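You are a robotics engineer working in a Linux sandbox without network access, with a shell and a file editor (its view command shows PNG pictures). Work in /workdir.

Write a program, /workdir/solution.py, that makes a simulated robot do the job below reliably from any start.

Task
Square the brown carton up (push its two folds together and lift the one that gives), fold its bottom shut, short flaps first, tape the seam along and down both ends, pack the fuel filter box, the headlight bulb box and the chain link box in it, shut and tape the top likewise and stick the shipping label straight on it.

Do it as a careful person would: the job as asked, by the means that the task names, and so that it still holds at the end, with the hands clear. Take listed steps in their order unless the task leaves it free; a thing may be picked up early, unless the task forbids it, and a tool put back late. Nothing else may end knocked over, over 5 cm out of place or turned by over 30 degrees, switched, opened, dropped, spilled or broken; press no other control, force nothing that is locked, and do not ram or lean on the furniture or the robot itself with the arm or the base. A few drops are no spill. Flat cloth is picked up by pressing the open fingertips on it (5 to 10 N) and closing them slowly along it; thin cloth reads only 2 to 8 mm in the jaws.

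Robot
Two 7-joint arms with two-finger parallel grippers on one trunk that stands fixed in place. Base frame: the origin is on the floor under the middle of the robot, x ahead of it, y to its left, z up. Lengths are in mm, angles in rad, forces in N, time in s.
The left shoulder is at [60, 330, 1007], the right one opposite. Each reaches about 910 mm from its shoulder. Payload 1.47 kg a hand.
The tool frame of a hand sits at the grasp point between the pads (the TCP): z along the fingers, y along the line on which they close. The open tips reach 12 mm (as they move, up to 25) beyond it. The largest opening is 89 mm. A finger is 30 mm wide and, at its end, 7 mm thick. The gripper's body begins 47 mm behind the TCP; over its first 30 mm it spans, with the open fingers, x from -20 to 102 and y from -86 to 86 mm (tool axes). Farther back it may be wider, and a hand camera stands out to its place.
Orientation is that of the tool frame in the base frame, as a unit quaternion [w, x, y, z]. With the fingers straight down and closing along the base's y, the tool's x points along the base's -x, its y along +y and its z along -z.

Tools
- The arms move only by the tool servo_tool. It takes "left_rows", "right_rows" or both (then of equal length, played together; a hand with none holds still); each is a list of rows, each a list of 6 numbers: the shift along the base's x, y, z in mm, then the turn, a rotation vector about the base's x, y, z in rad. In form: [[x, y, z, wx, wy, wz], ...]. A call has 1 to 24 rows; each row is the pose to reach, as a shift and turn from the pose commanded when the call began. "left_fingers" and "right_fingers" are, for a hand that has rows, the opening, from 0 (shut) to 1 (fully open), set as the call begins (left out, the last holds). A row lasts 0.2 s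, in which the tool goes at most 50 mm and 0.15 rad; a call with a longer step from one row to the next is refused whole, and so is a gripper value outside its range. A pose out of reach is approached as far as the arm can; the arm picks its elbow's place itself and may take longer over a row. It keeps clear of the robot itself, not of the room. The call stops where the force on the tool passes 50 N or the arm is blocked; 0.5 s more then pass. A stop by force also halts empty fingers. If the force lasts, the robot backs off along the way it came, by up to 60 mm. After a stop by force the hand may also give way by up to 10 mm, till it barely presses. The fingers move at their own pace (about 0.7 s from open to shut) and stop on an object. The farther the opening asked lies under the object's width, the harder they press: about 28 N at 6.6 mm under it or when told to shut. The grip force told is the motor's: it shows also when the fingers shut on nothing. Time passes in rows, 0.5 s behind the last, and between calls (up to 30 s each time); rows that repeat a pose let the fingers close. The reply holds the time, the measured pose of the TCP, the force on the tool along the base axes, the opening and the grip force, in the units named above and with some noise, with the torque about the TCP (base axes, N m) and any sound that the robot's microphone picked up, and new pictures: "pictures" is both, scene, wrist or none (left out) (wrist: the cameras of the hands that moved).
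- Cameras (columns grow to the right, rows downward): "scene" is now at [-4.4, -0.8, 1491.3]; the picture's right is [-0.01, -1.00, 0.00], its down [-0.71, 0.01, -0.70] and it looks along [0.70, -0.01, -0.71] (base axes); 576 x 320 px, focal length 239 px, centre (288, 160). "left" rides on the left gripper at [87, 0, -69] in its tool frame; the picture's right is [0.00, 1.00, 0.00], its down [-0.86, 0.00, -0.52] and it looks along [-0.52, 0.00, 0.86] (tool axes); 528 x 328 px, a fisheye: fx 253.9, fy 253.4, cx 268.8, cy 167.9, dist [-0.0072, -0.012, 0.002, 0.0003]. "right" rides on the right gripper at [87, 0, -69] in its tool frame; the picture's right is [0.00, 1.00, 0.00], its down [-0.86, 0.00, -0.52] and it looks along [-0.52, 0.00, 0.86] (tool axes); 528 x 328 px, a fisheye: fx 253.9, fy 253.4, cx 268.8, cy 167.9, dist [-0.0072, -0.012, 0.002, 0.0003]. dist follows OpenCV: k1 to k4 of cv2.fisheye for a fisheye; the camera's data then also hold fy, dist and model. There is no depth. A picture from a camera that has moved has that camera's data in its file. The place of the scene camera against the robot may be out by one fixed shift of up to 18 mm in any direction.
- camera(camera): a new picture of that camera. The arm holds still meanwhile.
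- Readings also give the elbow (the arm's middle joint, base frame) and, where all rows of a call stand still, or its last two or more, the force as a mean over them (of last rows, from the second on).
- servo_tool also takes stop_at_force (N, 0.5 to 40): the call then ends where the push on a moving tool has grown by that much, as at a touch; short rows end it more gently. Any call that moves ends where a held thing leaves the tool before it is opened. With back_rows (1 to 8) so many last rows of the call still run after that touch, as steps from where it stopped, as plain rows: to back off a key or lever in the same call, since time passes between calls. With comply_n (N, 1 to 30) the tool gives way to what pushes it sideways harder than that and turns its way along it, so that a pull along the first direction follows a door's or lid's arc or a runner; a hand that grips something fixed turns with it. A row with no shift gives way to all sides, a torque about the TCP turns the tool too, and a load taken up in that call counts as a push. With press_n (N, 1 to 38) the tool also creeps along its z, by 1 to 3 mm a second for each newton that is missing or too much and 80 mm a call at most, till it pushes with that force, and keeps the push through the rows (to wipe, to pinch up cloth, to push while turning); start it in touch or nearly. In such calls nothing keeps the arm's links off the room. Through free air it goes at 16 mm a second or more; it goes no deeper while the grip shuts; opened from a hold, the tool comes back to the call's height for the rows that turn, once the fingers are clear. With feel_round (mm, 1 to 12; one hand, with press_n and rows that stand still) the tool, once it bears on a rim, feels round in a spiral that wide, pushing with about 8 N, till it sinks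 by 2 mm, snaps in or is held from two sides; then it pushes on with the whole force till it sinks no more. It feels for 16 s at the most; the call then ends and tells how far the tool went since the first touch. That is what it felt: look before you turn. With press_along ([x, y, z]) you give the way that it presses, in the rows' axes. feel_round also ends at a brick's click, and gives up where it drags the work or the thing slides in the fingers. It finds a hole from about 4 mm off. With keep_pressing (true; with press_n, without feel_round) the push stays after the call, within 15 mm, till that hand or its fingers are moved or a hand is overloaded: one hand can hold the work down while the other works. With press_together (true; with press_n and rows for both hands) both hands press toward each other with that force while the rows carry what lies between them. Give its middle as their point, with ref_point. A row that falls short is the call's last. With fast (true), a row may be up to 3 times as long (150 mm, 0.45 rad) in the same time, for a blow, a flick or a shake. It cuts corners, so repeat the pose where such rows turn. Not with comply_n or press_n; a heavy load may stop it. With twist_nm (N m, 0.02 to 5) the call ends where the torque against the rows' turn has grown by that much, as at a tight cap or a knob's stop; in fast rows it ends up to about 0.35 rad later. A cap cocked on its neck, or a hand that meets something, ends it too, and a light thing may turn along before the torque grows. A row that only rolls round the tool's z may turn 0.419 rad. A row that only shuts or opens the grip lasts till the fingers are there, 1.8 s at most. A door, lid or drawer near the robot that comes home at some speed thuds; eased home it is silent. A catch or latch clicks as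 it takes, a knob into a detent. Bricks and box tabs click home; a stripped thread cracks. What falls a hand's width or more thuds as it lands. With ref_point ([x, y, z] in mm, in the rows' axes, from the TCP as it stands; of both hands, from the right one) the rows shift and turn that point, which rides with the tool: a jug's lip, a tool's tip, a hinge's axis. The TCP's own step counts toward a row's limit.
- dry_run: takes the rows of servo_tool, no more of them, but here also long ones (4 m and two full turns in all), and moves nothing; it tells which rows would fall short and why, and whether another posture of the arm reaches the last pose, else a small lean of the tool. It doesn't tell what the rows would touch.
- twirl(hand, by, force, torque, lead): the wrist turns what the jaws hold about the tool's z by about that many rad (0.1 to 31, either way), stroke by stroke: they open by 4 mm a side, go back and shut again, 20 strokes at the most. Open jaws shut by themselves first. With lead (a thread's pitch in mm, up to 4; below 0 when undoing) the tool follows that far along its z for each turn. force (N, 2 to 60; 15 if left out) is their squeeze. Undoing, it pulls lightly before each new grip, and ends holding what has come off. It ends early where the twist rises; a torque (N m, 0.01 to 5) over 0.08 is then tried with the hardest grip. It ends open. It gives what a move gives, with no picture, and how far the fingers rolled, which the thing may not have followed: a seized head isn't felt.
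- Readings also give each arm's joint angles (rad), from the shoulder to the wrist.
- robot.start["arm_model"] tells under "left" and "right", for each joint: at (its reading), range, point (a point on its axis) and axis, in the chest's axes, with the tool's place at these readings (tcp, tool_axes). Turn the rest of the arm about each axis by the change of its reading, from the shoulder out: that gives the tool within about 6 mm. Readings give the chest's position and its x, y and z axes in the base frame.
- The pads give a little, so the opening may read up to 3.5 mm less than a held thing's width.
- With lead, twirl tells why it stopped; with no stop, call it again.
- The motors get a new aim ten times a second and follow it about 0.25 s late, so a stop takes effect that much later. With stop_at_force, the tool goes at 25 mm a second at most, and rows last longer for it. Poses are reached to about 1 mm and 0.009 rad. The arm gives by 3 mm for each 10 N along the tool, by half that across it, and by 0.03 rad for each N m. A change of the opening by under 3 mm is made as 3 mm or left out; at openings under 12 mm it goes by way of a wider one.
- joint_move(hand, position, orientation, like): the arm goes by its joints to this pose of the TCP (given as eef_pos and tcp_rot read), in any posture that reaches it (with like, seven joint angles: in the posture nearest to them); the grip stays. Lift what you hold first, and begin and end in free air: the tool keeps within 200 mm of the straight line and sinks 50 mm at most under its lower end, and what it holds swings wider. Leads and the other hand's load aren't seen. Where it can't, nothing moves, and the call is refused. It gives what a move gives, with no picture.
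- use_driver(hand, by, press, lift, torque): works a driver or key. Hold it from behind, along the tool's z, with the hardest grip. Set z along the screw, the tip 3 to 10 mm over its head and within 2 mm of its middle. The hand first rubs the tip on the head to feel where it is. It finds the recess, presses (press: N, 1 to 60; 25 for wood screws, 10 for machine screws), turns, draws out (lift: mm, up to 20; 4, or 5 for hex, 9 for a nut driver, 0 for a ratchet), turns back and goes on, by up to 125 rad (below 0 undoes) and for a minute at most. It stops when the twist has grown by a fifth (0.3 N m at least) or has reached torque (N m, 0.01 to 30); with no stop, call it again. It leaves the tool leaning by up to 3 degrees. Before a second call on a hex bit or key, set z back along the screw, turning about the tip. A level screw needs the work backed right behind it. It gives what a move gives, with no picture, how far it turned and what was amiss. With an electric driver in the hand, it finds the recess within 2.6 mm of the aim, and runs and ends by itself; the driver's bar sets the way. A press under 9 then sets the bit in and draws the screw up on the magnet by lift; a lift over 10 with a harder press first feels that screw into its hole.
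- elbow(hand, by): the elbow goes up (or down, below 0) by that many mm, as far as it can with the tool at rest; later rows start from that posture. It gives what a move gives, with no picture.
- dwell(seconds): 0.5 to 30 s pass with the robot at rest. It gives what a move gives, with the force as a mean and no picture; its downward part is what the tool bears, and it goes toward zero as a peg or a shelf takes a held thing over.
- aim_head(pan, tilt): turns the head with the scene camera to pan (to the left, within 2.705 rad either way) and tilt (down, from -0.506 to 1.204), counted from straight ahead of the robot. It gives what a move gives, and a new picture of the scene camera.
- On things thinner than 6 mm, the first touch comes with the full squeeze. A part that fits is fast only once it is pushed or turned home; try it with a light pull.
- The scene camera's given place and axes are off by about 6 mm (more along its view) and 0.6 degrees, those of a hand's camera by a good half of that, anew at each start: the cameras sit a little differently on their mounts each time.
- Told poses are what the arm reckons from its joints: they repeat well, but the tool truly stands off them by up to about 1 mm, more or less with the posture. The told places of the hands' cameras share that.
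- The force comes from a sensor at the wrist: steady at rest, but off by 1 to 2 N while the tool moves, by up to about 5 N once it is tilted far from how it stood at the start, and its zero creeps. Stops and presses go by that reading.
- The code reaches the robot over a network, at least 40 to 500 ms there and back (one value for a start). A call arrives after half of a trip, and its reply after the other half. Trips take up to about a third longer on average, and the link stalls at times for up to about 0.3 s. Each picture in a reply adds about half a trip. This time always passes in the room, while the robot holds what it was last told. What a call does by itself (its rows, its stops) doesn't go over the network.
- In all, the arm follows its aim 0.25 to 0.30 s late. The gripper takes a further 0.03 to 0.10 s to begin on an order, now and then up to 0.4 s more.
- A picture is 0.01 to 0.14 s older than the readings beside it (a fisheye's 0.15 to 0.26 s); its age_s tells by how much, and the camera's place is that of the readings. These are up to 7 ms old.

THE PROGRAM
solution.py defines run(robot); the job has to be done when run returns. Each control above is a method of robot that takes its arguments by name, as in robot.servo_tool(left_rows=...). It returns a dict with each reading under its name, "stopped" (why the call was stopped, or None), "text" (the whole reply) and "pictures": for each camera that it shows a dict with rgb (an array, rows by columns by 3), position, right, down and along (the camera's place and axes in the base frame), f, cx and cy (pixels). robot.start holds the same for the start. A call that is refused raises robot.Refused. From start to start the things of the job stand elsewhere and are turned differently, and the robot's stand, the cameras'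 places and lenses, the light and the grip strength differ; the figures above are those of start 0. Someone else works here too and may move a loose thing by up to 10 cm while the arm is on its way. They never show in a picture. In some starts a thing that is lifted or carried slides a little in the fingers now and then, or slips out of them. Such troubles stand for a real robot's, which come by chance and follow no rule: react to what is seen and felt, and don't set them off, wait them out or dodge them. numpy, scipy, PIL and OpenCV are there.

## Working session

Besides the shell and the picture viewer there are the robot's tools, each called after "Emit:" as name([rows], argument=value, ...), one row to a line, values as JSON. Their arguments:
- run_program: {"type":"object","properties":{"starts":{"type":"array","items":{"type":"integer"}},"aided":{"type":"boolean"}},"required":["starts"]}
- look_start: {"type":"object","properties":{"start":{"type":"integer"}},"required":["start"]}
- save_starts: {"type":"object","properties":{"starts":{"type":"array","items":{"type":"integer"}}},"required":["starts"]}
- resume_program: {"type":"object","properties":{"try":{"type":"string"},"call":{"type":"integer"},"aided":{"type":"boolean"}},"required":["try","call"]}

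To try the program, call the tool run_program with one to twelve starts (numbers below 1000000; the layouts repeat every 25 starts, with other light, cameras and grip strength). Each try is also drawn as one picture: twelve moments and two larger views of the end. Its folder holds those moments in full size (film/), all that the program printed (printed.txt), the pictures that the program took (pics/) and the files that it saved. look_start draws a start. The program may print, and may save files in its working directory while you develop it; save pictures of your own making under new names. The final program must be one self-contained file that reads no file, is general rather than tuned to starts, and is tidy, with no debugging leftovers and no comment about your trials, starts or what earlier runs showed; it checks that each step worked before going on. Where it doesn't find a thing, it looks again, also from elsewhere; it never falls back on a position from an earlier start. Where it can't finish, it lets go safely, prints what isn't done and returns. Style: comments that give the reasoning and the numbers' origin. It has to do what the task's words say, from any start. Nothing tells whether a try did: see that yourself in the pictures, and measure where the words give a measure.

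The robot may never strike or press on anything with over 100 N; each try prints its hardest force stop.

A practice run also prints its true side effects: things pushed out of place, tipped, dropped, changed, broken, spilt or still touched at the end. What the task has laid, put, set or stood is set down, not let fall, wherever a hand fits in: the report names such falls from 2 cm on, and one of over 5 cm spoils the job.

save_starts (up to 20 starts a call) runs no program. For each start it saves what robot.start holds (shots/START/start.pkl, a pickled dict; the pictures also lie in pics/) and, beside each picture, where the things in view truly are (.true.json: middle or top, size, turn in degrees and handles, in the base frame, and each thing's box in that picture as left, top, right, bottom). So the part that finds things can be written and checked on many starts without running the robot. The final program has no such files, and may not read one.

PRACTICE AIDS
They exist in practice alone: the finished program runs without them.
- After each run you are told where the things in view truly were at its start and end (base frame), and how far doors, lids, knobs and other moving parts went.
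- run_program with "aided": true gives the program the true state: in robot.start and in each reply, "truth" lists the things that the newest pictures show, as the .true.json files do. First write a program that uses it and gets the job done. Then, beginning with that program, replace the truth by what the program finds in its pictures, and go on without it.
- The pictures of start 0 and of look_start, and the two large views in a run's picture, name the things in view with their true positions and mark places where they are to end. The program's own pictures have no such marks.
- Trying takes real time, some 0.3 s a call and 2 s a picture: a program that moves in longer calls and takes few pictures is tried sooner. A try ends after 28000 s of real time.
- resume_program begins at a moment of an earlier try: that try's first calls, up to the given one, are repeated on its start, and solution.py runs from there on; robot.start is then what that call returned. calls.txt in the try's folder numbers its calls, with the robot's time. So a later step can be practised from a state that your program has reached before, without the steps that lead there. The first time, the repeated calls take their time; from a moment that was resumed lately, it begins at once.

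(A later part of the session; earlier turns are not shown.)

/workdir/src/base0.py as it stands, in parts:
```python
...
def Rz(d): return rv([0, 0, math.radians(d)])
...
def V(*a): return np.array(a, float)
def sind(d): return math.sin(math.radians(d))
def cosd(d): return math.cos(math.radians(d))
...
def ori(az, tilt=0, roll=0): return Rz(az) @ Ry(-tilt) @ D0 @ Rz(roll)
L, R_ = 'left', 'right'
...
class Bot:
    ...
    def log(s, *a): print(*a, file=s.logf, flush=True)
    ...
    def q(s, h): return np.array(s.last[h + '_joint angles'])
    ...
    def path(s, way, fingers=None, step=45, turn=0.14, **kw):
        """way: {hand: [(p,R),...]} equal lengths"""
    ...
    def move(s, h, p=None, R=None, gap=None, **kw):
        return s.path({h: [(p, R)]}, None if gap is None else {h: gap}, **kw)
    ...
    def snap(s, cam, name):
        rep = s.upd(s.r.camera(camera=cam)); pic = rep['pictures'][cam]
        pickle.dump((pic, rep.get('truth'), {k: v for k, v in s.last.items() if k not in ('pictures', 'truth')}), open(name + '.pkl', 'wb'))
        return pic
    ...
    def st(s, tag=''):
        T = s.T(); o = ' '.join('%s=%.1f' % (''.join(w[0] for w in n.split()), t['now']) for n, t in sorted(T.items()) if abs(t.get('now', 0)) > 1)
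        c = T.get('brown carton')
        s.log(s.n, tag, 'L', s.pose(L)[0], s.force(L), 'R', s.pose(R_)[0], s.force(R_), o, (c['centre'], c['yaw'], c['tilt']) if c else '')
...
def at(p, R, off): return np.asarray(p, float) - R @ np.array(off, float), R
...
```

```bash
cd /workdir && for i in 7 8 9 11 12 13 14; do echo "#### e$i"; cat src/e$i.py; done
```

```text
#### e7
def run(robot):
    b = Bot(robot)
    b.move(R_, V(480, -440, 920), gap=25)
    c = V(*b.T()['brown carton']['centre']); c[2] = 800
    RL = ori(-90, 14, -90); RR = ori(90, 15, 90)
    tipL = V(0, 7, 24.6); tipR = V(0, 12.5, 25.3)
    b.move(L, *at(c + V(0, 112, 100), RL, tipL), gap=0)
    b.move(L, *at(c + V(0, 112, 10), RL, tipL), step=20)
    b.shift(L, [0, 0, -12], step=2, stop_at_force=2)
    b.move(R_, *at(c + V(0, -305, 10), RR, tipR), step=20)
    b.shift(R_, [0, 0, -12], step=2, stop_at_force=2)
    def tips(tag):
        pL = b.pose(L)[0] + b.pose(L)[1] @ tipL; pR = b.pose(R_)[0] + b.pose(R_)[1] @ tipR; T = b.T(); C = T.get('brown carton')
        b.log(b.n, tag, pL, b.force(L), pR, b.force(R_), T['left wall']['now'], C and (C['centre'], C['tilt']))
    tips('table')
    b.shift(R_, [0, 0, 7.5]); tips('up')
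    b.shift(R_, [0, 70, 0], step=4, stop_at_force=5); tips('touch')
    for i in range(3): b.shift(R_, [0, 5, 0]); tips('push')
    for i in range(3): b.shift(R_, [0, 1, 4]); tips('lift')
    for i in range(3):
        if b.T()['left wall']['now'] < 3: b.shift(R_, [0, 4, 0]); tips('push')
    if b.T()['left wall']['now'] < 3: return
    H = V(c[0], c[1] + 112 - 210, 803.5)
    def fold(a, squeeze):
        r = 150 - squeeze
        return at(H + V(0, -r * cosd(a), r * sind(a)), ori(90, np.interp(a, [60, 100], [15, 6]), 90), tipR)
    for a, sq in ((12, 12), (20, 8), (30, 6)):
        b.move(R_, *fold(a, sq), step=8); tips('a%d' % a)
    for a in (45, 60, 75, 85):
        b.path({R_: [fold(a - 7, 5), fold(a, 5)], L: [at(c + V(0, 112, 4 + (x - 30) * .2), ori(-90, 15 + (x - 30) * .5, -90), tipL) for x in (a - 7, a)]}, step=10); tips('a%d' % a)
    b.shift(L, [0, 60, 200]); tips('Loff')
    for a in (95, 105, 115, 125, 135, 145, 130, 115, 105, 95, 90):
        b.move(R_, *fold(a, 4), step=8); tips('a%d' % a)
    b.shift(R_, [0, -20, 40], step=8); tips('back')
    b.snap('scene', 's3')
#### e8
def run(robot):
    b = Bot(robot)
    c = V(488.5, -190, 878.5); az = -1
    def both(lst, **kw): b.path({h: [clamp_pose(cc, a, h, lean, half) for cc, a, lean, half in lst] for h in (L, R_)}, **kw)
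    both([(c + V(0, 0, 120), az, -30, 135)], fingers={L: 0, R_: 0})
    both([(c, az, -45, 130)]); b.log(b.q(L), b.q(R_))
    both([(c, az, -45, 102)], step=5); b.st('sq')
    both([(c + V(0, 0, 30), az, -45, 102)], step=10); b.st('lift')
    c2 = V(490, -190, 923)
    both([(c2 + V(0, 0, z), 0, a, 102) for a, z in ((-30, 10), (-15, 30), (0, 40), (15, 40), (30, 35), (45, 10))], step=15, turn=0.09); b.st('turned'); b.log(b.q(L), b.q(R_), cart(b))
    both([(c2 + V(0, 0, -6), 0, 45, 102)], step=1.5, stop_at_force=1.5); b.st('set'); b.log(cart(b))
    b.snap('scene', 'a')
    b.path({L: [(b.cmd[L][0] + V(0, 30, 0), None)], R_: [(b.cmd[R_][0] + V(0, -30, 0), None)]}, step=6); b.st('rel')
    both([(c2 + V(0, 0, 160), 0, 0, 150)]); b.log(cart(b))
    b.snap('scene', 'b')
    for n, t in b.T().items():
        if 'flap' in n: b.log(n, t['centre'], t['pivot'], t['now'])
#### e9
def run(robot):
    b = Bot(robot)
    c = V(492, -190.5, 924); e = V(0, 1, 0)
    def sf(phis, **kw):
        b.path({h: [flap_pose(c + s * 106.7 * e + 44 * UP, -s * e, p, 35, 68) for p in phis] for h, s in ((L, 1), (R_, -1))}, **kw)
    sf([-20])
    cur = -20
    for top in (20, 60, 90, 120, 140):
        sf(np.arange(cur + 10, top + 1, 10)); b.st('fold %d' % top)
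        if top == 140: b.snap('scene', 'a')
        cur = max(-10, top - 70)
        sf(np.arange(top - 10, cur - 1, -10)); b.st('rel')
    b.upd(robot.dwell(seconds=20)); b.st('wait')
    b.snap('scene', 'b')
#### e11
def run(robot):
    b = Bot(robot)
    c = V(492, -190.5, 924); e = V(0, 1, 0)
    def fp(s, p):
        tilt = float(np.interp(p, [110, 170], [35, 22]))
        hinge = c + s * 105 * e + 44 * UP; inw = -s * e
        if p <= 100: return flap_pose(c + s * 106.7 * e + 44 * UP, inw, p, 35, 68)
        d = cosd(p) * UP + sind(p) * inw; n = sind(p) * UP - cosd(p) * inw
        z = sind(tilt) * inw - cosd(tilt) * UP; lead = cosd(tilt) * inw + sind(tilt) * UP
        return at(hinge + 38 * d + 3.5 * n, frame(z, lead), [-15, 0, 24.6])
    def sf(phis, **kw): b.path({h: [fp(s, p) for p in phis] for h, s in ((L, 1), (R_, -1))}, **kw)
    def cyc(top, wait=0):
        sf(np.arange(70, top + 1, 10)); b.st('fold %d' % top)
        if wait: b.upd(robot.dwell(seconds=wait)); b.st('held')
        sf(np.arange(top - 10, 59, -10)); b.st('rel')
    cyc(130); cyc(130, 30); cyc(140); cyc(140); cyc(140, 30); cyc(150)
    b.snap('scene', 'b')
#### e12
def run(robot):
    b = Bot(robot)
    c = V(491.5, -190, 924); e = V(0, 1, 0); az = -1
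    def fp(s, p):
        tilt = float(np.interp(p, [110, 170], [35, 22]))
        hinge = c + s * 105 * e + 44 * UP; inw = -s * e
        if p <= 100: return flap_pose(c + s * 106.7 * e + 44 * UP, inw, p, 35, 68)
        d = cosd(p) * UP + sind(p) * inw; n = sind(p) * UP - cosd(p) * inw
        z = sind(tilt) * inw - cosd(tilt) * UP; lead = cosd(tilt) * inw + sind(tilt) * UP
        return at(hinge + 38 * d + 3.5 * n, frame(z, lead), [-15, 0, 24.6])
    def sf(phis, **kw): b.path({h: [fp(s, p) for p in phis] for h, s in ((L, 1), (R_, -1))}, **kw)
    sf(np.arange(70, 151, 10)); b.upd(robot.dwell(seconds=10)); sf(np.arange(140, 59, -10)); b.st('rel')
    b.path({h: [(b.cmd[h][0] + V(0, 0, 70), None)] for h in (L, R_)})
    up = lambda pr, z: (pr[0] + z * UP, pr[1])
    lp = lambda h, p: long_pose(c, az, h, p, along=26)
    b.path({h: [up(lp(h, -18), 50), lp(h, -18)] for h in (L, R_)}, step=25); b.st('ready')
    def lp(h, p): return long_pose(c, az, h, p, along=float(np.interp(p, [0, 90], [0, 0])), r=58)
    def lf(phis, **kw): b.path({h: [lp(h, p) for p in phis] for h in (L, R_)}, **kw)
    cur = -20
    for top in (20, 50, 70, 90, 100, 110):
        lf(np.arange(cur + 10, top + 1, 10)); b.st('fold %d' % top); cur = top
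    b.snap('scene', 'a'); b.upd(robot.dwell(seconds=15)); b.st('held')
    lf(np.arange(100, 19, -10)); b.st('rel')
    b.snap('scene', 'b'); b.log(cart(b))
#### e13
def run(robot):
    b = Bot(robot)
    c = V(491, -191, 924); t = V(0, 1, 0)
    b.path({h: [(b.cmd[h][0] + V(0, 0, 60), None)] for h in (L, R_)})
    b.shift(R_, [0, -150, 0])
    d = V(cosd(10), sind(10), 0); h = V(470, -609, 829) + 35 * d
    R = ori(10, 45)
    b.move(R_, h + V(0, 0, 200), R, gap=60)
    b.move(R_, h + V(0, 0, 40), R)
    b.move(R_, h + V(0, 0, 4), R, step=10); b.st('at')
    b.grip(R_, 0); b.log(b.gap(R_), b.last['right_gripper_force']); b.snap(R_, 'g3')
    b.shift(R_, [0, 0, 100], step=10); b.log(b.force(R_), b.last['right_ft_torque'], b.T()['red tape gun'])
    b.shift(R_, [-50, 0, 220], step=30)
    b.move(R_, *gun_pose(c - 200 * t + V(0, 0, 10), t, 105), step=25, turn=0.1); b.log(b.q(R_)); b.st('gun')
    RL = ori(-90, 45); hold = at(c + V(0, 70, 51.5), RL, [-15, 0, 24.5])
    b.path({L: [up(hold, 70)]}, {L: 44})
    b.path({L: [up(hold, 20)]}, step=10); b.st('hold')
    b.path({L: [up(hold, -6)]}, step=6); b.st('hold')
    b.snap(L, 'a'); b.snap('scene', 'b'); b.st('hold')
#### e14
def run(robot):
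    b = Bot(robot)
    c = V(491, -191, 924); t = V(0, 1, 0); s = V(1, 0, 0)
    b.shift(L, [0, 0, -9]); b.st('hold')
    F0 = b.force(R_)
    def g(tag, rep=None):
        p, R = b.pose(R_); F = b.force(R_) - F0; r = p + R @ ori(0, 45).T @ V(202.5, -26.5, -1) - c
        b.log(b.n, tag, 'roller', r, 'F', F, 'M %.2f' % (b.torque(R_) @ s), 'L', b.force(L), b.q(R_), [l for l in b.last['text'].split('\n') if 'sound' in l or 'heard' in l])
    def go(ss, z, a, **kw): b.move(R_, *gun_pose(c + ss * t + z * UP, t, a), **kw)
    go(-135, 0, 100); F0 = b.force(R_); g('near')
    go(-110, 0, 100, step=2, stop_at_force=2); g('touch')
    go(-115, 0, 100, step=2); g('press'); b.st()
    go(-115, 25, 100, step=6); g('up')
    go(-115, 50, 100, step=6); g('up')
    for a in (30, 60, 90):
        go(-108.5 - 7 * cosd(a), 51.5 + 9 * sind(a), 100 - a / 6, step=4); g('corner')
    b.snap(L, 'a')
    for ss in (-90, -60, -30):
        go(ss, 60.5, 85, step=6); g('top')
    b.snap(L, 'b'); b.snap('scene', 'c'); b.st()
    b.log(b.last['text'])
```

```bash
cd /workdir && for i in 16 17 18 19 20 21; do echo "#### e$i"; cat src/e$i.py; done; cat tools/last.sh; cat tools/vis.py; cat tools/mont.py
```

```text
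#### e16
def run(robot):
    b = Bot(robot)
    c = V(494, -188, 924); t = V(0, 1, 0); s = V(1, 0, 0)
    def F0(a): return V(-0.9, -0.9, -3) + V(0.3, 1.2, 0.5) * (100 - a) / 60
    def go(ss, z, a, **kw):
        rep = b.move(R_, *gun_pose(c + ss * t + (z + 3) * UP, t, a), **kw)
        p, R = b.pose(R_); F = b.force(R_) - F0(a); G = R @ ori(0, 45).T; r = p + G @ V(202, -33, -3.5) - c; T = b.T(); C = T.get('brown carton'); g = T.get('red tape gun')
        b.log(b.n, 'cmd %.1f %.1f %d' % (ss, z, a), 'roller', r, 'F', F, 'M %.2f' % (b.torque(R_) @ s), rep.get('heard'), C and C['centre'])
        return F
    b.shift(L, [0, 10, 30], step=10); b.shift(L, [-70, 0, 0])
    RL = ori(-45, 65); hold = at(c + V(-55, 10, 51.5), RL, [-15, 0, 24.5])
    b.path({L: [up(hold, 25)]}, {L: 0}); b.path({L: [up(hold, -9)]}, step=5)
    dz = 0
    for ss, a in ((10, 78), (50, 60), (85, 40), (104, 40)):
        F = go(ss, 63 + dz, a, step=6); dz += (F[2] - 4.5) * (0.25 + 1.0 * cosd(a) ** 2)
    for a in (0, 15, 30, 45, 60, 75, 90):
        F = go(108.5 + (11.5 + dz) * sind(a), 51.5 + (11.5 + dz) * cosd(a), 40, step=4); dz += (F[1] * sind(a) + F[2] * cosd(a) - 4) * 0.5
    for z in (46, 40, 32, 22, 12, 2, -8, -18, -28, -38):
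        F = go(120 + dz, z, 40, step=4); dz += (F[1] - 4) * 0.8
    go(140, -10, 40, step=6); go(180, 20, 50, step=6); go(200, 60, 60, step=6); go(100, 160, 70); go(-200, 160, 90)
    b.shift(L, [0, 0, 50]); b.move(L, V(440, 60, 1000), ori(-80, 75)); b.snap(L, 'd')
#### e17
def run(robot):
    b = Bot(robot)
    c = V(494, -188, 924); t = V(0, 1, 0); s = V(1, 0, 0)
    b.cmd[R_] = gun_pose(c + 114.6 * t + 5 * UP, t, 40)
    def F0(a): return V(-0.9, -0.9, -3) + V(0.3, 1.2, 0.5) * (100 - a) / 60
    def go(ss, z, a, **kw):
        rep = b.move(R_, *gun_pose(c + ss * t + (z + 3) * UP, t, a), **kw)
        p, R = b.pose(R_); F = b.force(R_) - F0(a); G = R @ ori(0, 45).T; r = p + G @ V(202, -33, -3.5) - c; T = b.T(); C = T.get('brown carton'); g = T.get('red tape gun')
        b.log(b.n, 'cmd %.1f %.1f %d' % (ss, z, a), 'roller', r, 'F', F, 'M %.2f' % (b.torque(R_) @ s), rep.get('heard'), C and C['centre'])
        return F
    for a in (44, 48, 52, 56, 60, 65, 70, 75, 80): go(114.6 + max(0, a - 56) * .8, 0, a)
    go(140, 0, 70, step=6); go(180, 20, 70, step=6); go(200, 60, 70, step=6)
#### e18
def run(robot):
    b = Bot(robot)
    d = V(cosd(10), sind(10), 0); h = V(470, -609, 829) + 35 * d
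    R = ori(10, 45)
    b.move(R_, h + V(-50, 0, 320), R, step=25, turn=0.1)
    b.move(R_, h + V(0, 0, 25), R); b.log(b.force(R_), b.torque(R_))
    b.move(R_, h + V(0, 0, 0), R, step=3, stop_at_force=3); b.log(b.pose(R_)[0], b.force(R_), b.torque(R_))
    b.grip(R_, 60); b.shift(R_, [0, 0, 300])
    RR = ori(75, 65)
    b.move(R_, V(560, -130, 1040), RR, gap=89)
    RR = ori(85, 70)
    b.move(R_, V(600, -100, 1020), RR); b.snap(R_, 'a')
    RL = ori(0, 75, 90)
    e = V(565, 40, 875)
    b.jmove(L, *at(e + V(-40, 0, 100), RL, [0, 0, 25])); b.log(b.q(L))
    b.move(L, *at(e + V(-20, 0, 3), RL, [0, 0, 25]), gap=24, step=15); b.st(); b.snap(L, 'b')
    b.move(L, *at(e + V(18, 0, -2), RL, [0, 0, 25]), step=8); b.st()
    lab = lambda: b.log(b.T().get('shipping label'), b.last.get('heard'), b.gap(L), b.force(L))
    b.snap(R_, 'c'); lab()
    b.grip(L, 0); lab()
    b.shift(L, [0, 0, 15], step=3); lab(); b.snap(R_, 'd')
    b.shift(L, [0, 0, 40], step=5); lab(); b.snap(R_, 'e'); b.snap(L, 'f')
#### e19
def run(robot):
    b = Bot(robot)
    top = V(495, -188, 975.5)
    def lab(tag):
        l = b.T().get('shipping label'); b.log(b.n, tag, l and (l['centre'], l['yaw'], l['tilt'], l['foot_top_z']), b.last.get('heard'), b.gap(L), b.force(L), b.force(R_), b.T().get('brown carton', {}).get('centre'))
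    b.move(R_, V(430, -330, 1080), ori(60, 65), gap=0)
    b.shift(L, [0, 0, 160], step=20)
    RL = ori(-90, 70, 90)
    P = lambda s, z: at(top + V(0, s, z), RL, [0, 0, 25])
    b.move(L, *P(39, 90), step=25, turn=0.1); b.log(b.q(L)); b.snap(R_, 'a'); lab('above')
    for z in (60, 50, 40, 30, 20, 12):
        b.move(L, *P(39, z), step=4); lab('z%d' % z)
    b.snap(R_, 'b'); b.snap(L, 'b2')
    b.move(L, *P(39, 70), step=4); lab('up'); b.snap(R_, 'c')
    b.move(L, *P(39, 14), step=4); lab('down')
    b.move(L, *P(39, 18), gap=13); lab('open'); b.snap(R_, 'd')
    b.move(L, *P(75, 20), step=4); lab('back'); b.snap(R_, 'e')
#### e20
def run(robot):
    b = Bot(robot)
    top = V(495, -188, 975.5)
    def lab(tag):
        l = b.T().get('shipping label'); b.log(b.n, tag, l and (l['centre'], l['yaw'], l['tilt'], l['foot_top_z']), b.last.pop('heard', ''), b.gap(L), b.force(L), b.force(R_), b.T().get('brown carton', {}).get('centre'))
    RL = ori(-90, 70, 90); RR = ori(90, 35)
    P = lambda s, z: at(top + V(0, s, z), RL, [0, 0, 25])
    Q = lambda s, z, x=0: at(top + V(x, s, z), RR, [-15, 0, 25])
    b.move(R_, *Q(-30, 20), gap=30); b.move(R_, *Q(-30, -7), step=4); lab('press')
    b.move(L, *P(39, 18), gap=13); lab('open')
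    for s in (44, 50, 56, 62, 75):
        b.move(L, *P(s, 18), step=4); lab('back')
    b.move(L, *P(130, 60), step=20); lab('back'); b.snap(L, 'f')
    b.move(R_, *Q(-30, 10), step=4); lab('off')
    b.move(R_, *Q(-100, 50)); b.snap(R_, 'e')
    for s in (-50, -25, 0, 25, 50):
        b.move(R_, *Q(s, 10)); b.move(R_, *Q(s, -6), step=4); lab('press'); b.move(R_, *Q(s, 10))
    b.snap(L, 'g')
    b.move(R_, *Q(-100, 50)); b.snap(R_, 'e')
#### e21
def run(robot):
    b = Bot(robot)
    def lab(tag):
        l = b.T().get('shipping label'); b.log(b.n, tag, l and (l['centre'], l['yaw'], l['tilt'], l['foot_top_z']), b.last.pop('heard', ''), b.force(L), b.force(R_), b.T().get('brown carton', {}).get('centre'), b.q(L), b.q(R_))
    b.shift(R_, [0, -30, 60])
    c = V(495, -188, 924); az = 1
    def both(lst, **kw): b.path({h: [clamp_pose(cc, a, h, lean, half) for cc, a, lean, half in lst] for h in (L, R_)}, **kw)
    b.jmove(L, *clamp_pose(c + 100 * UP, az, L, -30, 140))
    both([(c + V(0, 0, 100), az, -30, 140)], fingers={L: 0, R_: 0}); b.snap('scene', 'a')
    both([(c, az, -45, 130)])
    both([(c, az, -45, 101)], step=5); lab('sq')
    both([(c + V(0, 0, 20), az, -45, 101)], step=5)
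    c = V(495, -260, 924)
    both([(c + V(0, 0, z), 0, a, 101) for a, z in ((-45, 20), (-30, 35), (-15, 40), (0, 40), (15, 30), (30, 10), (45, -35), (45, -45))], step=15, turn=0.09); lab('turned')
    c = V(495, -260, 878.5)
    both([(c, 0, 45, 130)], step=6); lab('rel')
    both([(c, 0, a, 130) for a in (30, 0, -30, -45)]); both([(c, 0, -45, 101)], step=5); lab('sq')
    both([(c + V(0, 0, z), 0, a, 101) for a, z in ((-45, 15), (-30, 30), (-15, 35), (0, 35), (15, 30), (30, 25), (45, 40))], step=15, turn=0.09); lab('turned')
    b.upd(robot.dwell(seconds=3)); lab('hang')
    both([(c + V(0, 0, -27), 0, 45, 101)], step=6); lab('set')
    both([(c + V(0, 0, -27), 0, 45, 130)], step=6); lab('rel')
    both([(c + V(0, 0, 200), 0, 0, 150)]); b.snap('scene', 'b'); b.st(); b.snap(L, 'c')
#!/bin/bash
# usage: last.sh npics cols scale
d=$(ls -d /workdir/runs/* | sort -V | tail -1); echo $d; cat $d/log.txt; tail -1 $d/calls.txt
[ -n "$1" ] && python3 /workdir/tools/mont.py /workdir/tmp/m.png ${2:-2} ${3:-1} $(ls $d/pics/*.png | sort -V | tail -$1)
date +%T
import pickle, numpy as np, cv2, glob, sys
from PIL import Image
sys.path.insert(0,'/workdir/src')
from base0 import *
def lastrun(): return sorted(glob.glob('/workdir/runs/*'))[-1]
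def ld(n, run=None): return pickle.load(open(f'{run or lastrun()}/{n}.pkl','rb'))
def proj(pic,P):
    d=np.asarray(P,float)-pic['position']; x=d@pic['right'];y=d@pic['down'];z=d@pic['along']
    if 'dist' not in pic: return np.stack([pic['cx']+pic['f']*x/z,pic['cy']+pic['f']*y/z],-1)
    r=np.hypot(x,y)+1e-9;t=np.arctan2(r,z);k=pic['dist'];td=t*(1+k[0]*t**2+k[1]*t**4+k[2]*t**6+k[3]*t**8)
    return np.stack([pic['cx']+pic['f']*td*x/r,pic['cy']+pic['fy']*td*y/r],-1)
def ortho(pic,o,u,v,ur,vr,s,grid=0):
    """image: columns along u, rows along -v"""
    a=np.arange(ur[0],ur[1],1/s);b=np.arange(vr[1],vr[0],-1/s)
    P=np.asarray(o,float)+a[None,:,None]*np.asarray(u,float)+b[:,None,None]*np.asarray(v,float)
    m=proj(pic,P).astype(np.float32)
    im=cv2.remap(pic['rgb'],m[...,0]-.5,m[...,1]-.5,cv2.INTER_CUBIC)
    if grid:
        for x in range(int(np.ceil(ur[0]/grid))*grid,ur[1],grid):
            cv2.putText(im,str(x),(int((x-ur[0])*s)-8,12),0,0.4,(0,255,255))
            for y in range(int(np.ceil(vr[0]/grid))*grid,vr[1],grid): cv2.circle(im,(int((x-ur[0])*s),int((vr[1]-y)*s)),1,(0,255,255),-1)
        for y in range(int(np.ceil(vr[0]/grid))*grid,vr[1],grid): cv2.putText(im,str(y),(2,int((vr[1]-y)*s)+4),0,0.4,(0,255,255))
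    return im
def save(im,n='m'): Image.fromarray(im).save(f'/workdir/tmp/{n}.png')
import sys
from PIL import Image
# usage: mont.py out cols scale files...
out, cols, sc = sys.argv[1], int(sys.argv[2]), float(sys.argv[3])
ims=[Image.open(f).convert('RGB') for f in sys.argv[4:]]
ims=[i.resize((int(i.width*sc),int(i.height*sc)),Image.LANCZOS) for i in ims]
W=max(i.width for i in ims);H=max(i.height for i in ims)
m=Image.new('RGB',(W*cols,H*((len(ims)+cols-1)//cols)))
for k,i in enumerate(ims): m.paste(i,((k%cols)*W,(k//cols)*H))
m.save(out)
```

```bash
cd /workdir && python3 - <<'E'
import json,glob
for n in range(25):
    T={}
    for f in glob.glob(f'shots/{n}/pics/*.true.json'):
        for t in json.load(open(f))['things']: T[t['name']]=t
    if n==0: 
        print(list(T))
        print(T['brown carton']); print(T['brown carton left wall'] if 'brown carton left wall' in T else '')
    def s(k):
        t=[v for kk,v in T.items() if kk==k or (k in kk and 'carton' not in kk)]
        if not t: return k+':--'
        t=t[0]; return '%s(%d,%d,%d°)'%(k[:5],t['centre'][0],t['centre'][1],t['yaw'])
    print(n,*[s(k) for k in ('brown carton','fuel','headlight','chain','shipping label','red tape gun')])
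E
ls runs | tail -3
```

```text
['fuel filter box', 'brown carton inside', 'headlight bulb box', 'chain link box', 'shipping label', 'label stand', 'brown carton left bottom flap', 'brown carton front bottom flap', 'brown carton back bottom flap', 'brown carton left wall']
031_start2
032_start2
033_start2Traceback (most recent call last):
  File "<stdin>", line 8, in <module>
KeyError: 'brown carton'
```

View /workdir/start0/pics/000_scene.png

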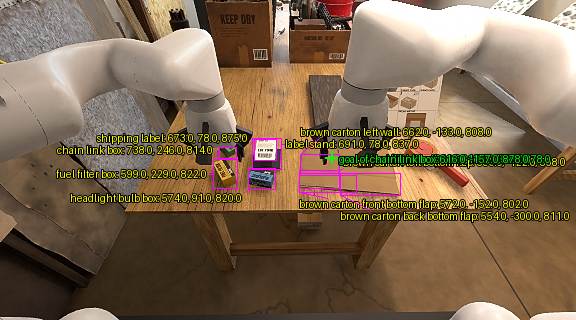

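```bash
cd /workdir && cat > tools/lay.py <<'E'
import json,glob
def things(n):
    T={}
    for f in glob.glob(f'/workdir/shots/{n}/pics/*.true.json'):
        for t in json.load(open(f))['things']: T[t['name']]=t
    return T
if __name__=='__main__':
  for n in range(25):
    T=things(n)
    if n==2: 
        for t in T.values(): print(t)
    def s(k):
        t=T.get(k)
        if not t: return k[:5]+':--'
        return '%s(%d,%d,%d°)'%(k[:5],t['centre'][0],t['centre'][1],t.get('yaw',999))
    print(n,*[s(k) for k in ('brown carton inside','fuel filter box','headlight bulb box','chain link box','shipping label','red tape gun')])
E
python3 tools/lay.py
```

```text
Traceback (most recent call last):
  File "/workdir/tools/lay.py", line 16, in <module>
    print(n,*[s(k) for k in ('brown carton inside','fuel filter box','headlight bulb box','chain link box','shipping label','red tape gun')])
              ~^^^
  File "/workdir/tools/lay.py", line 15, in s
    return '%s(%d,%d,%d°)'%(k[:5],t['centre'][0],t['centre'][1],t.get('yaw',999))
                                  ~^^^^^^^^^^
KeyError: 'centre'
```

```bash
cd /workdir && sed -i "s/if not t: return/if not t or 'centre' not in t: return/; s/'brown carton inside'/'brown carton'/" tools/lay.py && python3 tools/lay.py
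```

```text
0 brown:-- fuel (599,229,31°) headl(574,91,75°) chain(738,246,-139°) shipp(673,78,-91°) red t:--
1 brown:-- fuel (482,37,-139°) headl(470,201,-16°) chain(681,206,-151°) shipp(655,67,-78°) red t:--
{'name': 'brown carton', 'centre': [550.0, -185.0, 802.0], 'size': [210.0, 96.0, 4.0], 'yaw': -90.0, 'tilt': 0, 'foot_top_z': [800.0, 803.0], 'box': [85, 165, 159, 207]}
{'name': 'fuel filter box', 'centre': [477.0, 179.0, 822.0], 'size': [100.0, 50.0, 45.0], 'yaw': -147.0, 'tilt': 0, 'foot_top_z': [800.0, 845.0], 'box': [256, 122, 316, 195]}
{'name': 'brown carton inside', 'top': [508.0, -185.0, 878.0], 'size': [198.0, 138.0], 'yaw': -90.0}
{'name': 'headlight bulb box', 'centre': [433.0, 63.0, 820.0], 'size': [85.0, 45.0, 40.0], 'yaw': -59.0, 'tilt': 0, 'foot_top_z': [800.0, 840.0], 'box': [180, 105, 244, 163]}
{'name': 'chain link box', 'centre': [627.0, 164.0, 814.0], 'size': [65.0, 40.0, 28.0], 'yaw': -51.0, 'tilt': 0, 'foot_top_z': [800.0, 828.0], 'box': [256, 206, 295, 240]}
{'name': 'shipping label', 'centre': [622.0, 40.0, 875.0], 'size': [76.0, 114.0, 0.0], 'yaw': -90.0, 'tilt': 0, 'foot_top_z': [874.0, 876.0], 'box': [181, 220, 231, 264]}
{'name': 'brown carton left bottom flap', 'centre': [468.0, -155.0, 808.0], 'handles': [[438.0, -179.0, 809.0]], 'moves': 'turns', 'axis': [0.0, -1.0, 0.03], 'pivot': [506.0, -155.0, 808.0], 'now': 0.0, 'shut_open': [90.0, 0.0], 'box': [76, 131, 145, 170]}
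{'name': 'brown carton front bottom flap', 'centre': [464.0, -185.0, 802.0], 'handles': [[434.0, -151.0, 802.0]], 'moves': 'turns', 'axis': [0.0, 1.0, 0.0], 'pivot': [502.0, -185.0, 802.0], 'now': 0.0, 'shut_open': [90.0, 0.0], 'box': [59, 128, 145, 167]}
{'name': 'brown carton back bottom flap', 'centre': [464.0, -335.0, 811.0], 'handles': [[434.0, -369.0, 811.0]], 'moves': 'turns', 'axis': [0.0, -1.0, 0.0], 'pivot': [502.0, -335.0, 811.0], 'now': 0.0, 'shut_open': [90.0, 0.0], 'box': [23, 134, 86, 169]}
{'name': 'brown carton left wall', 'centre': [550.0, -155.0, 808.0], 'moves': 'turns', 'axis': [-1.0, 0.0, 0.0], 'pivot': [550.0, -230.0, 809.0], 'now': 2.0, 'shut_open': [90.0, 0.0], 'box': [86, 168, 157, 208]}
{'name': 'brown carton back wall', 'centre': [550.0, -335.0, 811.0], 'moves': 'turns', 'axis': [-1.0, 0.0, 0.0], 'pivot': [550.0, -440.0, 809.0], 'now': 178.0, 'shut_open': [90.0, 0.0], 'box': [33, 168, 101, 205]}
{'name': 'brown carton left top flap', 'centre': [632.0, -155.0, 808.0], 'handles': [[662.0, -155.0, 808.0]], 'moves': 'turns', 'axis': [0.0, 1.0, -0.03], 'pivot': [594.0, -155.0, 808.0], 'now': 0.0, 'shut_open': [90.0, 0.0], 'box': [101, 202, 159, 233]}
{'name': 'label stand', 'centre': [640.0, 40.0, 837.0], 'size': [110.0, 110.0, 75.0], 'yaw': -90.0, 'tilt': 0, 'foot_top_z': [800.0, 875.0], 'box': [184, 202, 244, 266]}
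{'name': 'brown carton front top flap', 'centre': [636.0, -185.0, 802.0], 'handles': [[666.0, -185.0, 802.0]], 'moves': 'turns', 'axis': [0.0, -1.0, 0.0], 'pivot': [598.0, -185.0, 802.0], 'now': 0.0, 'shut_open': [90.0, 0.0]}
{'name': 'brown carton back top flap', 'centre': [636.0, -335.0, 811.0], 'handles': [[666.0, -335.0, 811.0]], 'moves': 'turns', 'axis': [0.0, 1.0, 0.0], 'pivot': [598.0, -335.0, 811.0], 'now': 0.0, 'shut_open': [90.0, 0.0], 'box': [47, 200, 111, 229]}
2 brown(550,-185,-90°) fuel (477,179,-147°) headl(433,63,-59°) chain(627,164,-51°) shipp(622,40,-90°) red t:--
3 brown:-- fuel (561,-47,6°) headl(510,111,143°) chain(615,76,151°) shipp(719,104,-88°) red t:--
4 brown:-- fuel (557,306,-136°) headl(463,43,-10°) chain(549,84,83°) shipp(646,83,-71°) red t:--
5 brown:-- fuel (438,-33,-86°) headl(535,8,92°) chain(520,163,-2°) shipp(651,123,-110°) red t:--
6 brown(441,-175,-86°) fuel (438,32,-36°) headl(487,199,-63°) chain(584,283,147°) shipp(597,61,-98°) red t(543,-518,13°)
7 brown(650,-285,-90°) fuel (661,73,120°) headl(519,-46,-167°) chain(628,-64,-168°) shipp(722,-60,-90°) red t:--
8 brown(521,-246,-80°) fuel (423,-24,92°) headl(546,152,146°) chain(512,27,145°) shipp(617,-7,-83°) red t(569,-595,16°)
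9 brown(578,-283,-101°) fuel (416,-186,96°) headl(439,32,-156°) chain(444,187,-115°) shipp(590,61,-112°) red t(560,-645,1°)
10 brown(540,-297,-102°) fuel (639,143,117°) headl(484,-97,54°) chain(575,-62,76°) shipp(668,-39,-87°) red t:--
11 brown:-- fuel (581,46,95°) headl(574,199,-102°) chain(697,135,-109°) shipp(722,-10,-90°) red t:--
12 brown(569,-268,-80°) fuel (548,-57,26°) headl(676,88,35°) chain(480,210,16°) shipp(669,-40,-98°) red t:--
13 brown(550,-185,-90°) fuel (493,77,-108°) headl(435,227,59°) chain(531,204,98°) shipp(622,40,-90°) red t(559,-576,10°)
14 brown:-- fuel (523,-15,33°) headl(683,176,-163°) chain(597,89,123°) shipp(722,40,-90°) red t:--
15 brown(571,-183,-59°) fuel (476,26,-7°) headl(544,111,178°) chain(477,277,-149°) shipp(647,45,-90°) red t:--
16 brown(617,-261,-106°) fuel (512,-53,-55°) headl(500,40,3°) chain(557,124,-115°) shipp(672,-10,-90°) red t:--
17 brown(572,-268,-113°) fuel (576,212,-141°) headl(569,99,-26°) chain(468,0,165°) shipp(672,-10,-90°) red t:--
18 brown(536,-141,-113°) fuel (510,107,170°) headl(589,243,-22°) chain(449,303,-74°) shipp(622,90,-90°) red t:--
19 brown:-- fuel (417,31,71°) headl(509,210,-88°) chain(528,103,6°) shipp(536,-18,-96°) red t:--
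20 brown(600,-185,-90°) fuel (462,147,1°) headl(614,167,155°) chain(534,248,-177°) shipp(672,40,-90°) red t:--
21 brown(461,-138,-84°) fuel (438,27,20°) headl(419,112,-9°) chain(503,295,114°) shipp(571,60,-55°) red t:--
22 brown(486,-242,-94°) fuel (423,0,-162°) headl(409,115,146°) chain(581,135,180°) shipp(556,-19,-98°) red t:--
23 brown(561,-171,-88°) fuel (504,35,-80°) headl(528,128,176°) chain(550,283,93°) shipp(671,113,-95°) red t(612,-525,18°)
24 brown(496,-234,-85°) fuel (739,-45,151°) headl(541,228,42°) chain(418,6,-129°) shipp(558,-2,-87°) red t:--
```

```bash
cd /workdir && cat > src/e22.py <<'E'
def run(robot):
    b = Bot(robot)
    c = V(492, -190.5, 924); az = -2; M = Rz(az)
    b.path({h: [(b.cmd[h][0] + V(0, 0, 90), None)] for h in (L, R_)})
    RL = ori(az - 90, 38, -90); RR = ori(az, 20)
    def far(phi, dz): return at(c + M @ V(76.7 - 76 * sind(phi), 65, 48 + 76 * cosd(phi) + 3.5 * sind(phi) + dz), RL, [0, -7, 24.6])
    def hold(z): return at(c + M @ V(-12, 0, z), RR, [-15, 0, 12.5])
    b.path({L: [far(0, 50)], R_: [hold(150)]}, {L: 0, R_: 89}); b.st('ready'); b.log(b.q(L), b.q(R_))
    b.move(R_, *hold(85)); b.move(R_, *hold(42), step=8); b.st('hold')
    b.move(L, *far(0, 8)); b.snap('scene', 'a'); b.st('above')
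    b.move(L, *far(0, -5), step=4); b.st('press')
    for phi, dz in ((5, -5), (10, -5), (15, -4), (22, -3), (30, -3), (38, -2), (45, -2)):
        b.move(L, *far(phi, dz), step=4); b.st('far %d' % phi)
    b.snap(L, 'b')
    b.move(R_, b.cmd[R_][0] - 100 * RR[:, 2] + V(20, 0, 0), step=15); b.st('off')
    for phi, dz in ((60, -2), (75, -2), (90, -7)):
        b.move(L, *far(phi, dz), step=6); b.st('far %d' % phi)
    b.snap('scene', 'c'); b.st()
E
cat src/base0.py src/e22.py > solution.py
```

```text
(no output)
```

Emit:
resume_program(try="015_start2", call=69, aided=true)

```text
start 2: the program ran to its end; ended at 168 s after 20 calls; force stops 0; side effects: lot carton left bottom is still touched; picture: runs/034_start2/film.png
truly, at the start (base frame, mm): brown carton middle [550.0, -185.0, 802.0], turned -90.0 degrees; fuel filter box middle [477.0, 179.0, 822.0], turned -147.0 degrees; brown carton inside top [508.0, -185.0, 878.0], turned -90.0 degrees; headlight bulb box middle [433.0, 63.0, 820.0], turned -59.0 degrees; chain link box middle [627.0, 164.0, 814.0], turned -51.0 degrees; shipping label middle [622.0, 40.0, 875.0], turned -90.0 degrees; brown carton left bottom flap middle [468.0, -155.0, 808.0], turned to 0.0 degrees (shut 90.0, open 0.0); brown carton front bottom flap middle [464.0, -185.0, 802.0], turned to 0.0 degrees (shut 90.0, open 0.0); brown carton back bottom flap middle [464.0, -335.0, 811.0], turned to 0.0 degrees (shut 90.0, open 0.0); brown carton left wall middle [550.0, -155.0, 808.0], turned to 2.0 degrees (shut 90.0, open 0.0); brown carton back wall middle [550.0, -335.0, 811.0], turned to 178.0 degrees (shut 90.0, open 0.0); brown carton left top flap middle [632.0, -155.0, 808.0], turned to 0.0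 degrees (shut 90.0, open 0.0); label stand middle [640.0, 40.0, 837.0], turned -90.0 degrees; brown carton front top flap middle [636.0, -185.0, 802.0], turned to 0.0 degrees (shut 90.0, open 0.0); brown carton back top flap middle [636.0, -335.0, 811.0], turned to 0.0 degrees (shut 90.0, open 0.0)
truly, at the end (base frame, mm): brown carton middle [414.0, -187.0, 924.0], turned -92.0 degrees; fuel filter box middle [477.0, 179.0, 822.0], turned -147.0 degrees; brown carton inside top [491.0, -189.0, 966.0], turned -92.0 degrees; headlight bulb box middle [433.0, 63.0, 820.0], turned -59.0 degrees; chain link box middle [627.0, 164.0, 814.0], turned -51.0 degrees; shipping label middle [622.0, 40.0, 875.0], turned -90.0 degrees; brown carton left bottom flap middle [492.0, -123.0, 969.0], turned to 89.4 degrees (shut 90.0, open 0.0); brown carton left wall middle [494.0, -85.0, 924.0], turned to 88.5 degrees (shut 90.0, open 0.0); brown carton front bottom flap middle [415.0, -187.0, 1010.0], turned to 1.0 degrees (shut 90.0, open 0.0); brown carton back bottom flap middle [568.0, -195.0, 1010.0], turned to -0.7 degrees (shut 90.0, open 0.0); brown carton right bottom flap middle [490.0, -262.0, 980.0], turned to 72.3 degrees (shut 90.0, open 0.0); brown carton back wall middle [568.0, -195.0, 924.0], turned to 91.5 degrees (shut 90.0, open 0.0); brown carton left top flap middle [494.0, -85.0, 842.0], turned to 1.2 degrees (shut 90.0, open 0.0); brown carton right wall middle [488.0, -298.0, 924.0], turned to 88.5 degrees (shut 90.0, open 0.0); brown carton front top flap middle [415.0, -187.0, 838.0], turned to 1.6 degrees (shut 90.0, open 0.0); brown carton back top flap middle [568.0, -195.0, 838.0], turned to 0.3 degrees (shut 90.0, open 0.0)
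truly, parts that move: brown carton left bottom flap turns from 90 (shut) to 0 (open) degrees: 0 at the start, 0 to 135.8 on the way, 89.4 at the end; brown carton front bottom flap turns from 90 (shut) to 0 (open) degrees: 0 at the start, 0 to 1 on the way, 1 at the end; brown carton back bottom flap turns from 90 (shut) to 0 (open) degrees: 0 at the start, -0.7 to 9.9 on the way, -0.7 at the end; brown carton left wall turns from 90 (shut) to 0 (open) degrees: 2 at the start, 2 to 135.1 on the way, 88.5 at the end; brown carton back wall turns from 90 (shut) to 0 (open) degrees: 178 at the start, 44.9 to 178 on the way, 91.5 at the end; brown carton left top flap turns from 90 (shut) to 0 (open) degrees: 0 at the start, 0 to 7.3 on the way, 1.2 at the end; brown carton front top flap turns from 90 (shut) to 0 (open) degrees: 0 at the start, 0 to 1.8 on the way, 1.6 at the end; brown carton back top flap turns from 90 (shut) to 0 (open) degrees: 0 at the start, -3.7 to 0.6 on the way, 0.3 at the end
```

```bash
cd /workdir && tools/last.sh 3 2 1.3
```

```text
/workdir/runs/034_start2
2 ready L [ 571.4 -118.8 1121.8] [-0.5 -0.7  0.6] R [ 488.9 -190.5 1090.5] [-0.5  0.   0.4] bw=90.9 ftf=1.6 lbf=71.3 ltf=1.2 lw=89.1 rbf=72.4 ([415.0, -187.0, 924.0], -92.0, 90)
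[0.3 0.5 0.4 1.2 0.4 1.2 0.5] [-0.2 -0.4  0.5  2.1  0.1  1.   0.3]
4 hold L [ 571.1 -118.6 1122.1] [-0.1 -0.7  0. ] R [ 490.2 -190.6  987.6] [-0.1 -1.4  8.5] bw=90.9 ftf=1.1 lbf=88.9 ltf=1.2 lw=89.1 rbf=89.5 ([416.0, -187.0, 924.0], -92.0, 90)
6 above L [ 570.7 -119.  1079.8] [-0.1  0.1 -0.4] R [ 490.  -190.5  987.2] [-0.5 -1.4  8.5] bw=90.9 ftf=1.2 lbf=89.3 ltf=1.2 lw=89.1 ([416.0, -187.0, 924.0], -92.0, 90)
7 press L [ 570.6 -119.1 1070.2] [ 0.1 -0.3  3.9] R [ 490.  -190.5  987.2] [-0.1 -1.3  8.4] bw=90.9 ftf=1.2 lbf=89.3 ltf=1.2 lw=89.1 ([416.0, -187.0, 924.0], -92.0, 90)
8 far 5 L [ 565.3 -118.8 1069.9] [ 1.  -1.1  3.5] R [ 489.9 -190.5  987.1] [-0.7 -1.2  8.5] bbf=3.7 bw=90.9 ftf=1.3 lbf=89.3 ltf=1.2 lw=89.1 ([416.0, -187.0, 924.0], -92.0, 90)
9 far 10 L [ 559.4 -118.1 1069.3] [ 1.9 -0.7  3.7] R [ 489.6 -190.3  986.9] [-1.7 -1.3  8.9] bbf=6.5 bw=90.9 ftf=1.5 lbf=89.4 ltf=1.2 lw=89.1 ([415.0, -187.0, 924.0], -92.0, 90)
10 far 15 L [ 552.9 -117.  1069.3] [ 1.7 -0.3  3.7] R [ 489.5 -190.3  986.8] [-1.4 -1.4  8.4] bbf=7.6 bw=90.9 ftf=1.6 lbf=89.4 ltf=1.2 lw=89.1 ([415.0, -187.0, 924.0], -92.0, 90)
11 far 22 L [ 544.5 -116.4 1068.7] [ 2.2 -0.2  3.7] R [ 489.5 -190.2  986.8] [-1.6 -1.2  8.3] bbf=9.9 bw=90.9 ftf=1.8 lbf=89.5 ltf=1.2 lw=89.1 ([415.0, -187.0, 924.0], -92.0, 90)
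12 far 30 L [ 532.7 -117.5 1060.6] [-0.3 -0.4  0.2] R [ 489.9 -190.2  986.9] [-0.8 -1.2  8.5] bw=90.9 ftf=1.5 lbf=89.4 ltf=1.2 lw=89.1 ([415.0, -187.0, 924.0], -92.0, 90)
13 far 38 L [ 524.2 -117.4 1056.5] [-0.2 -0.1  0. ] R [ 490.  -190.2  986.9] [-0.2 -1.   8.3] bw=90.9 ftf=1.4 lbf=89.3 ltf=1.2 lw=89.1 ([415.0, -187.0, 924.0], -92.0, 90)
14 far 45 L [ 516.9 -117.4 1049.8] [-0.4 -0.2  0.4] R [ 490.  -190.2  986.9] [-0.4 -1.   8.4] bw=90.9 ftf=1.4 lbf=89.3 ltf=1.2 lw=89.1 ([415.0, -187.0, 924.0], -92.0, 90)
16 off L [ 517.1 -117.3 1050. ] [-0.2 -0.1  0. ] R [ 474.5 -189.  1076.1] [-0.5 -0.1  0.4] bw=91.5 ftf=1.6 lbf=71.3 ltf=1.2 lw=88.5 rbf=72.4 rw=88.5 ([414.0, -187.0, 924.0], -92.0, 90)
17 far 60 L [ 505.2 -117.1 1035.1] [ 0.1 -0.2 -0.1] R [ 474.9 -189.2 1077.1] [-0.6  0.   0.5] bw=91.5 ftf=1.6 lbf=71.3 ltf=1.2 lw=88.5 rbf=72.4 rw=88.5 ([414.0, -187.0, 924.0], -92.0, 90)
18 far 75 L [ 496.9 -116.7 1017.1] [-0.5 -0.3  0.1] R [ 474.9 -189.1 1077. ] [-0.6  0.1  0.5] bw=91.5 ftf=1.6 lbf=71.3 ltf=1.2 lw=88.5 rbf=72.4 rw=88.5 ([414.0, -187.0, 924.0], -92.0, 90)
19 far 90 L [ 495.  -116.4  992.8] [ 0.4 -0.8  1.1] R [ 474.9 -189.2 1077. ] [-0.5 -0.1  0.5] bw=91.5 ftf=1.6 lbf=89.5 ltf=1.2 lw=88.5 rbf=72.3 rw=88.5 ([414.0, -187.0, 924.0], -92.0, 90)
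20  L [ 495.  -116.4  992.8] [ 0.4 -0.8  1.1] R [ 474.9 -189.2 1077. ] [-0.5 -0.1  0.5] bw=91.5 ftf=1.6 lbf=89.5 ltf=1.2 lw=88.5 rbf=72.3 rw=88.5 ([414.0, -187.0, 924.0], -92.0, 90)
89 168.2 s camera
02:04:09
```

View /workdir/tmp/m.png

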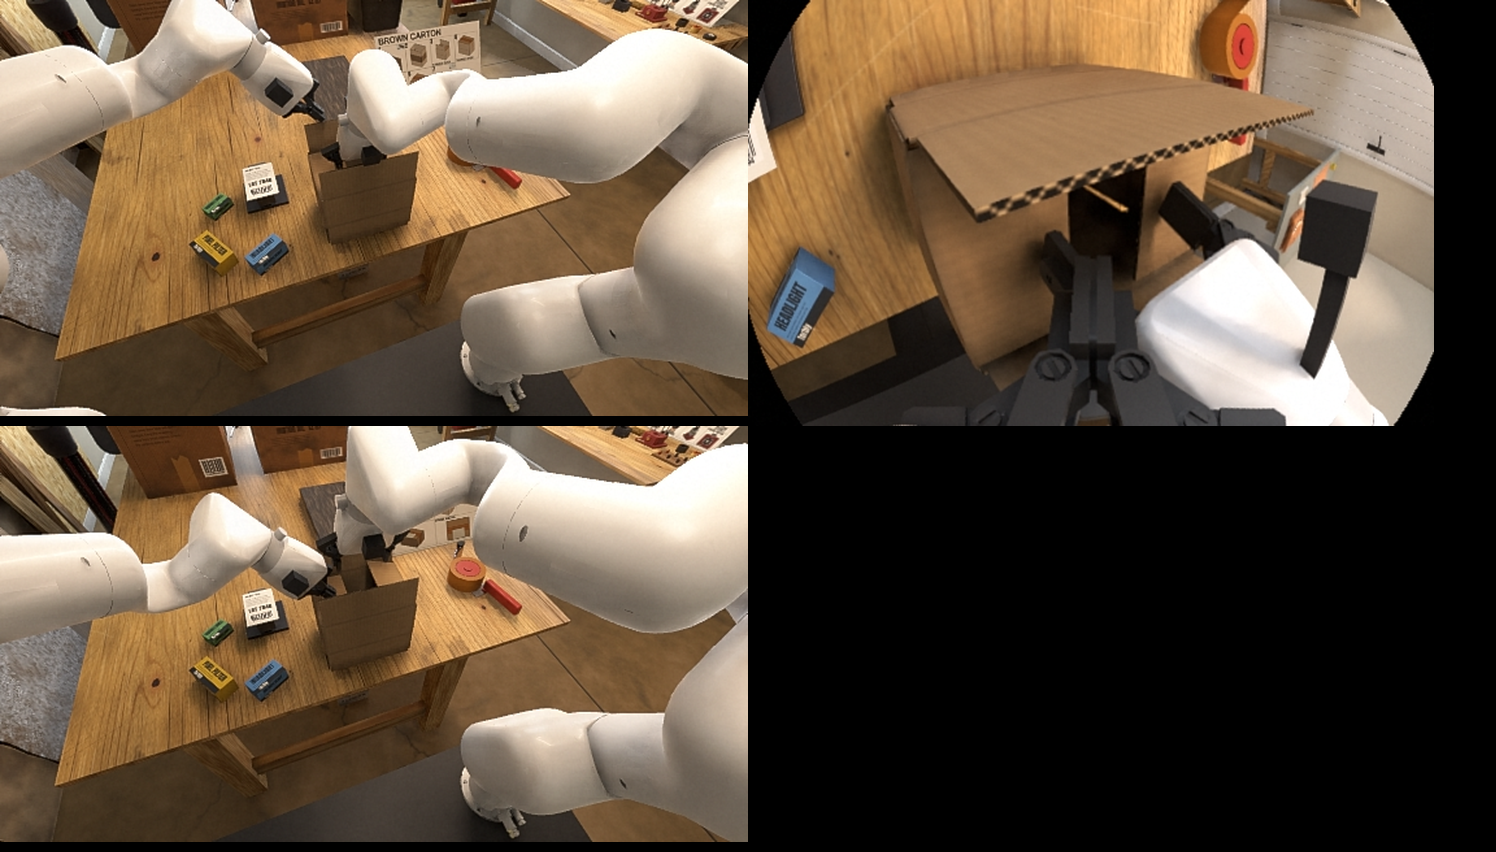

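```bash
cd /workdir && sed -i 's/RR = ori(az, 20)/RR = ori(az, 10)/; s/far(0, -5)/far(0, -12)/; s/((5, -5), (10, -5), (15, -4), (22, -3), (30, -3), (38, -2), (45, -2))/((5, -12), (10, -12), (15, -11), (22, -10), (30, -8), (38, -6), (45, -5))/; s/((60, -2), (75, -2), (90, -7))/((60, -4), (75, -4), (90, -10))/' src/e22.py; cat src/base0.py src/e22.py > solution.py
```

```text
(no output)
```

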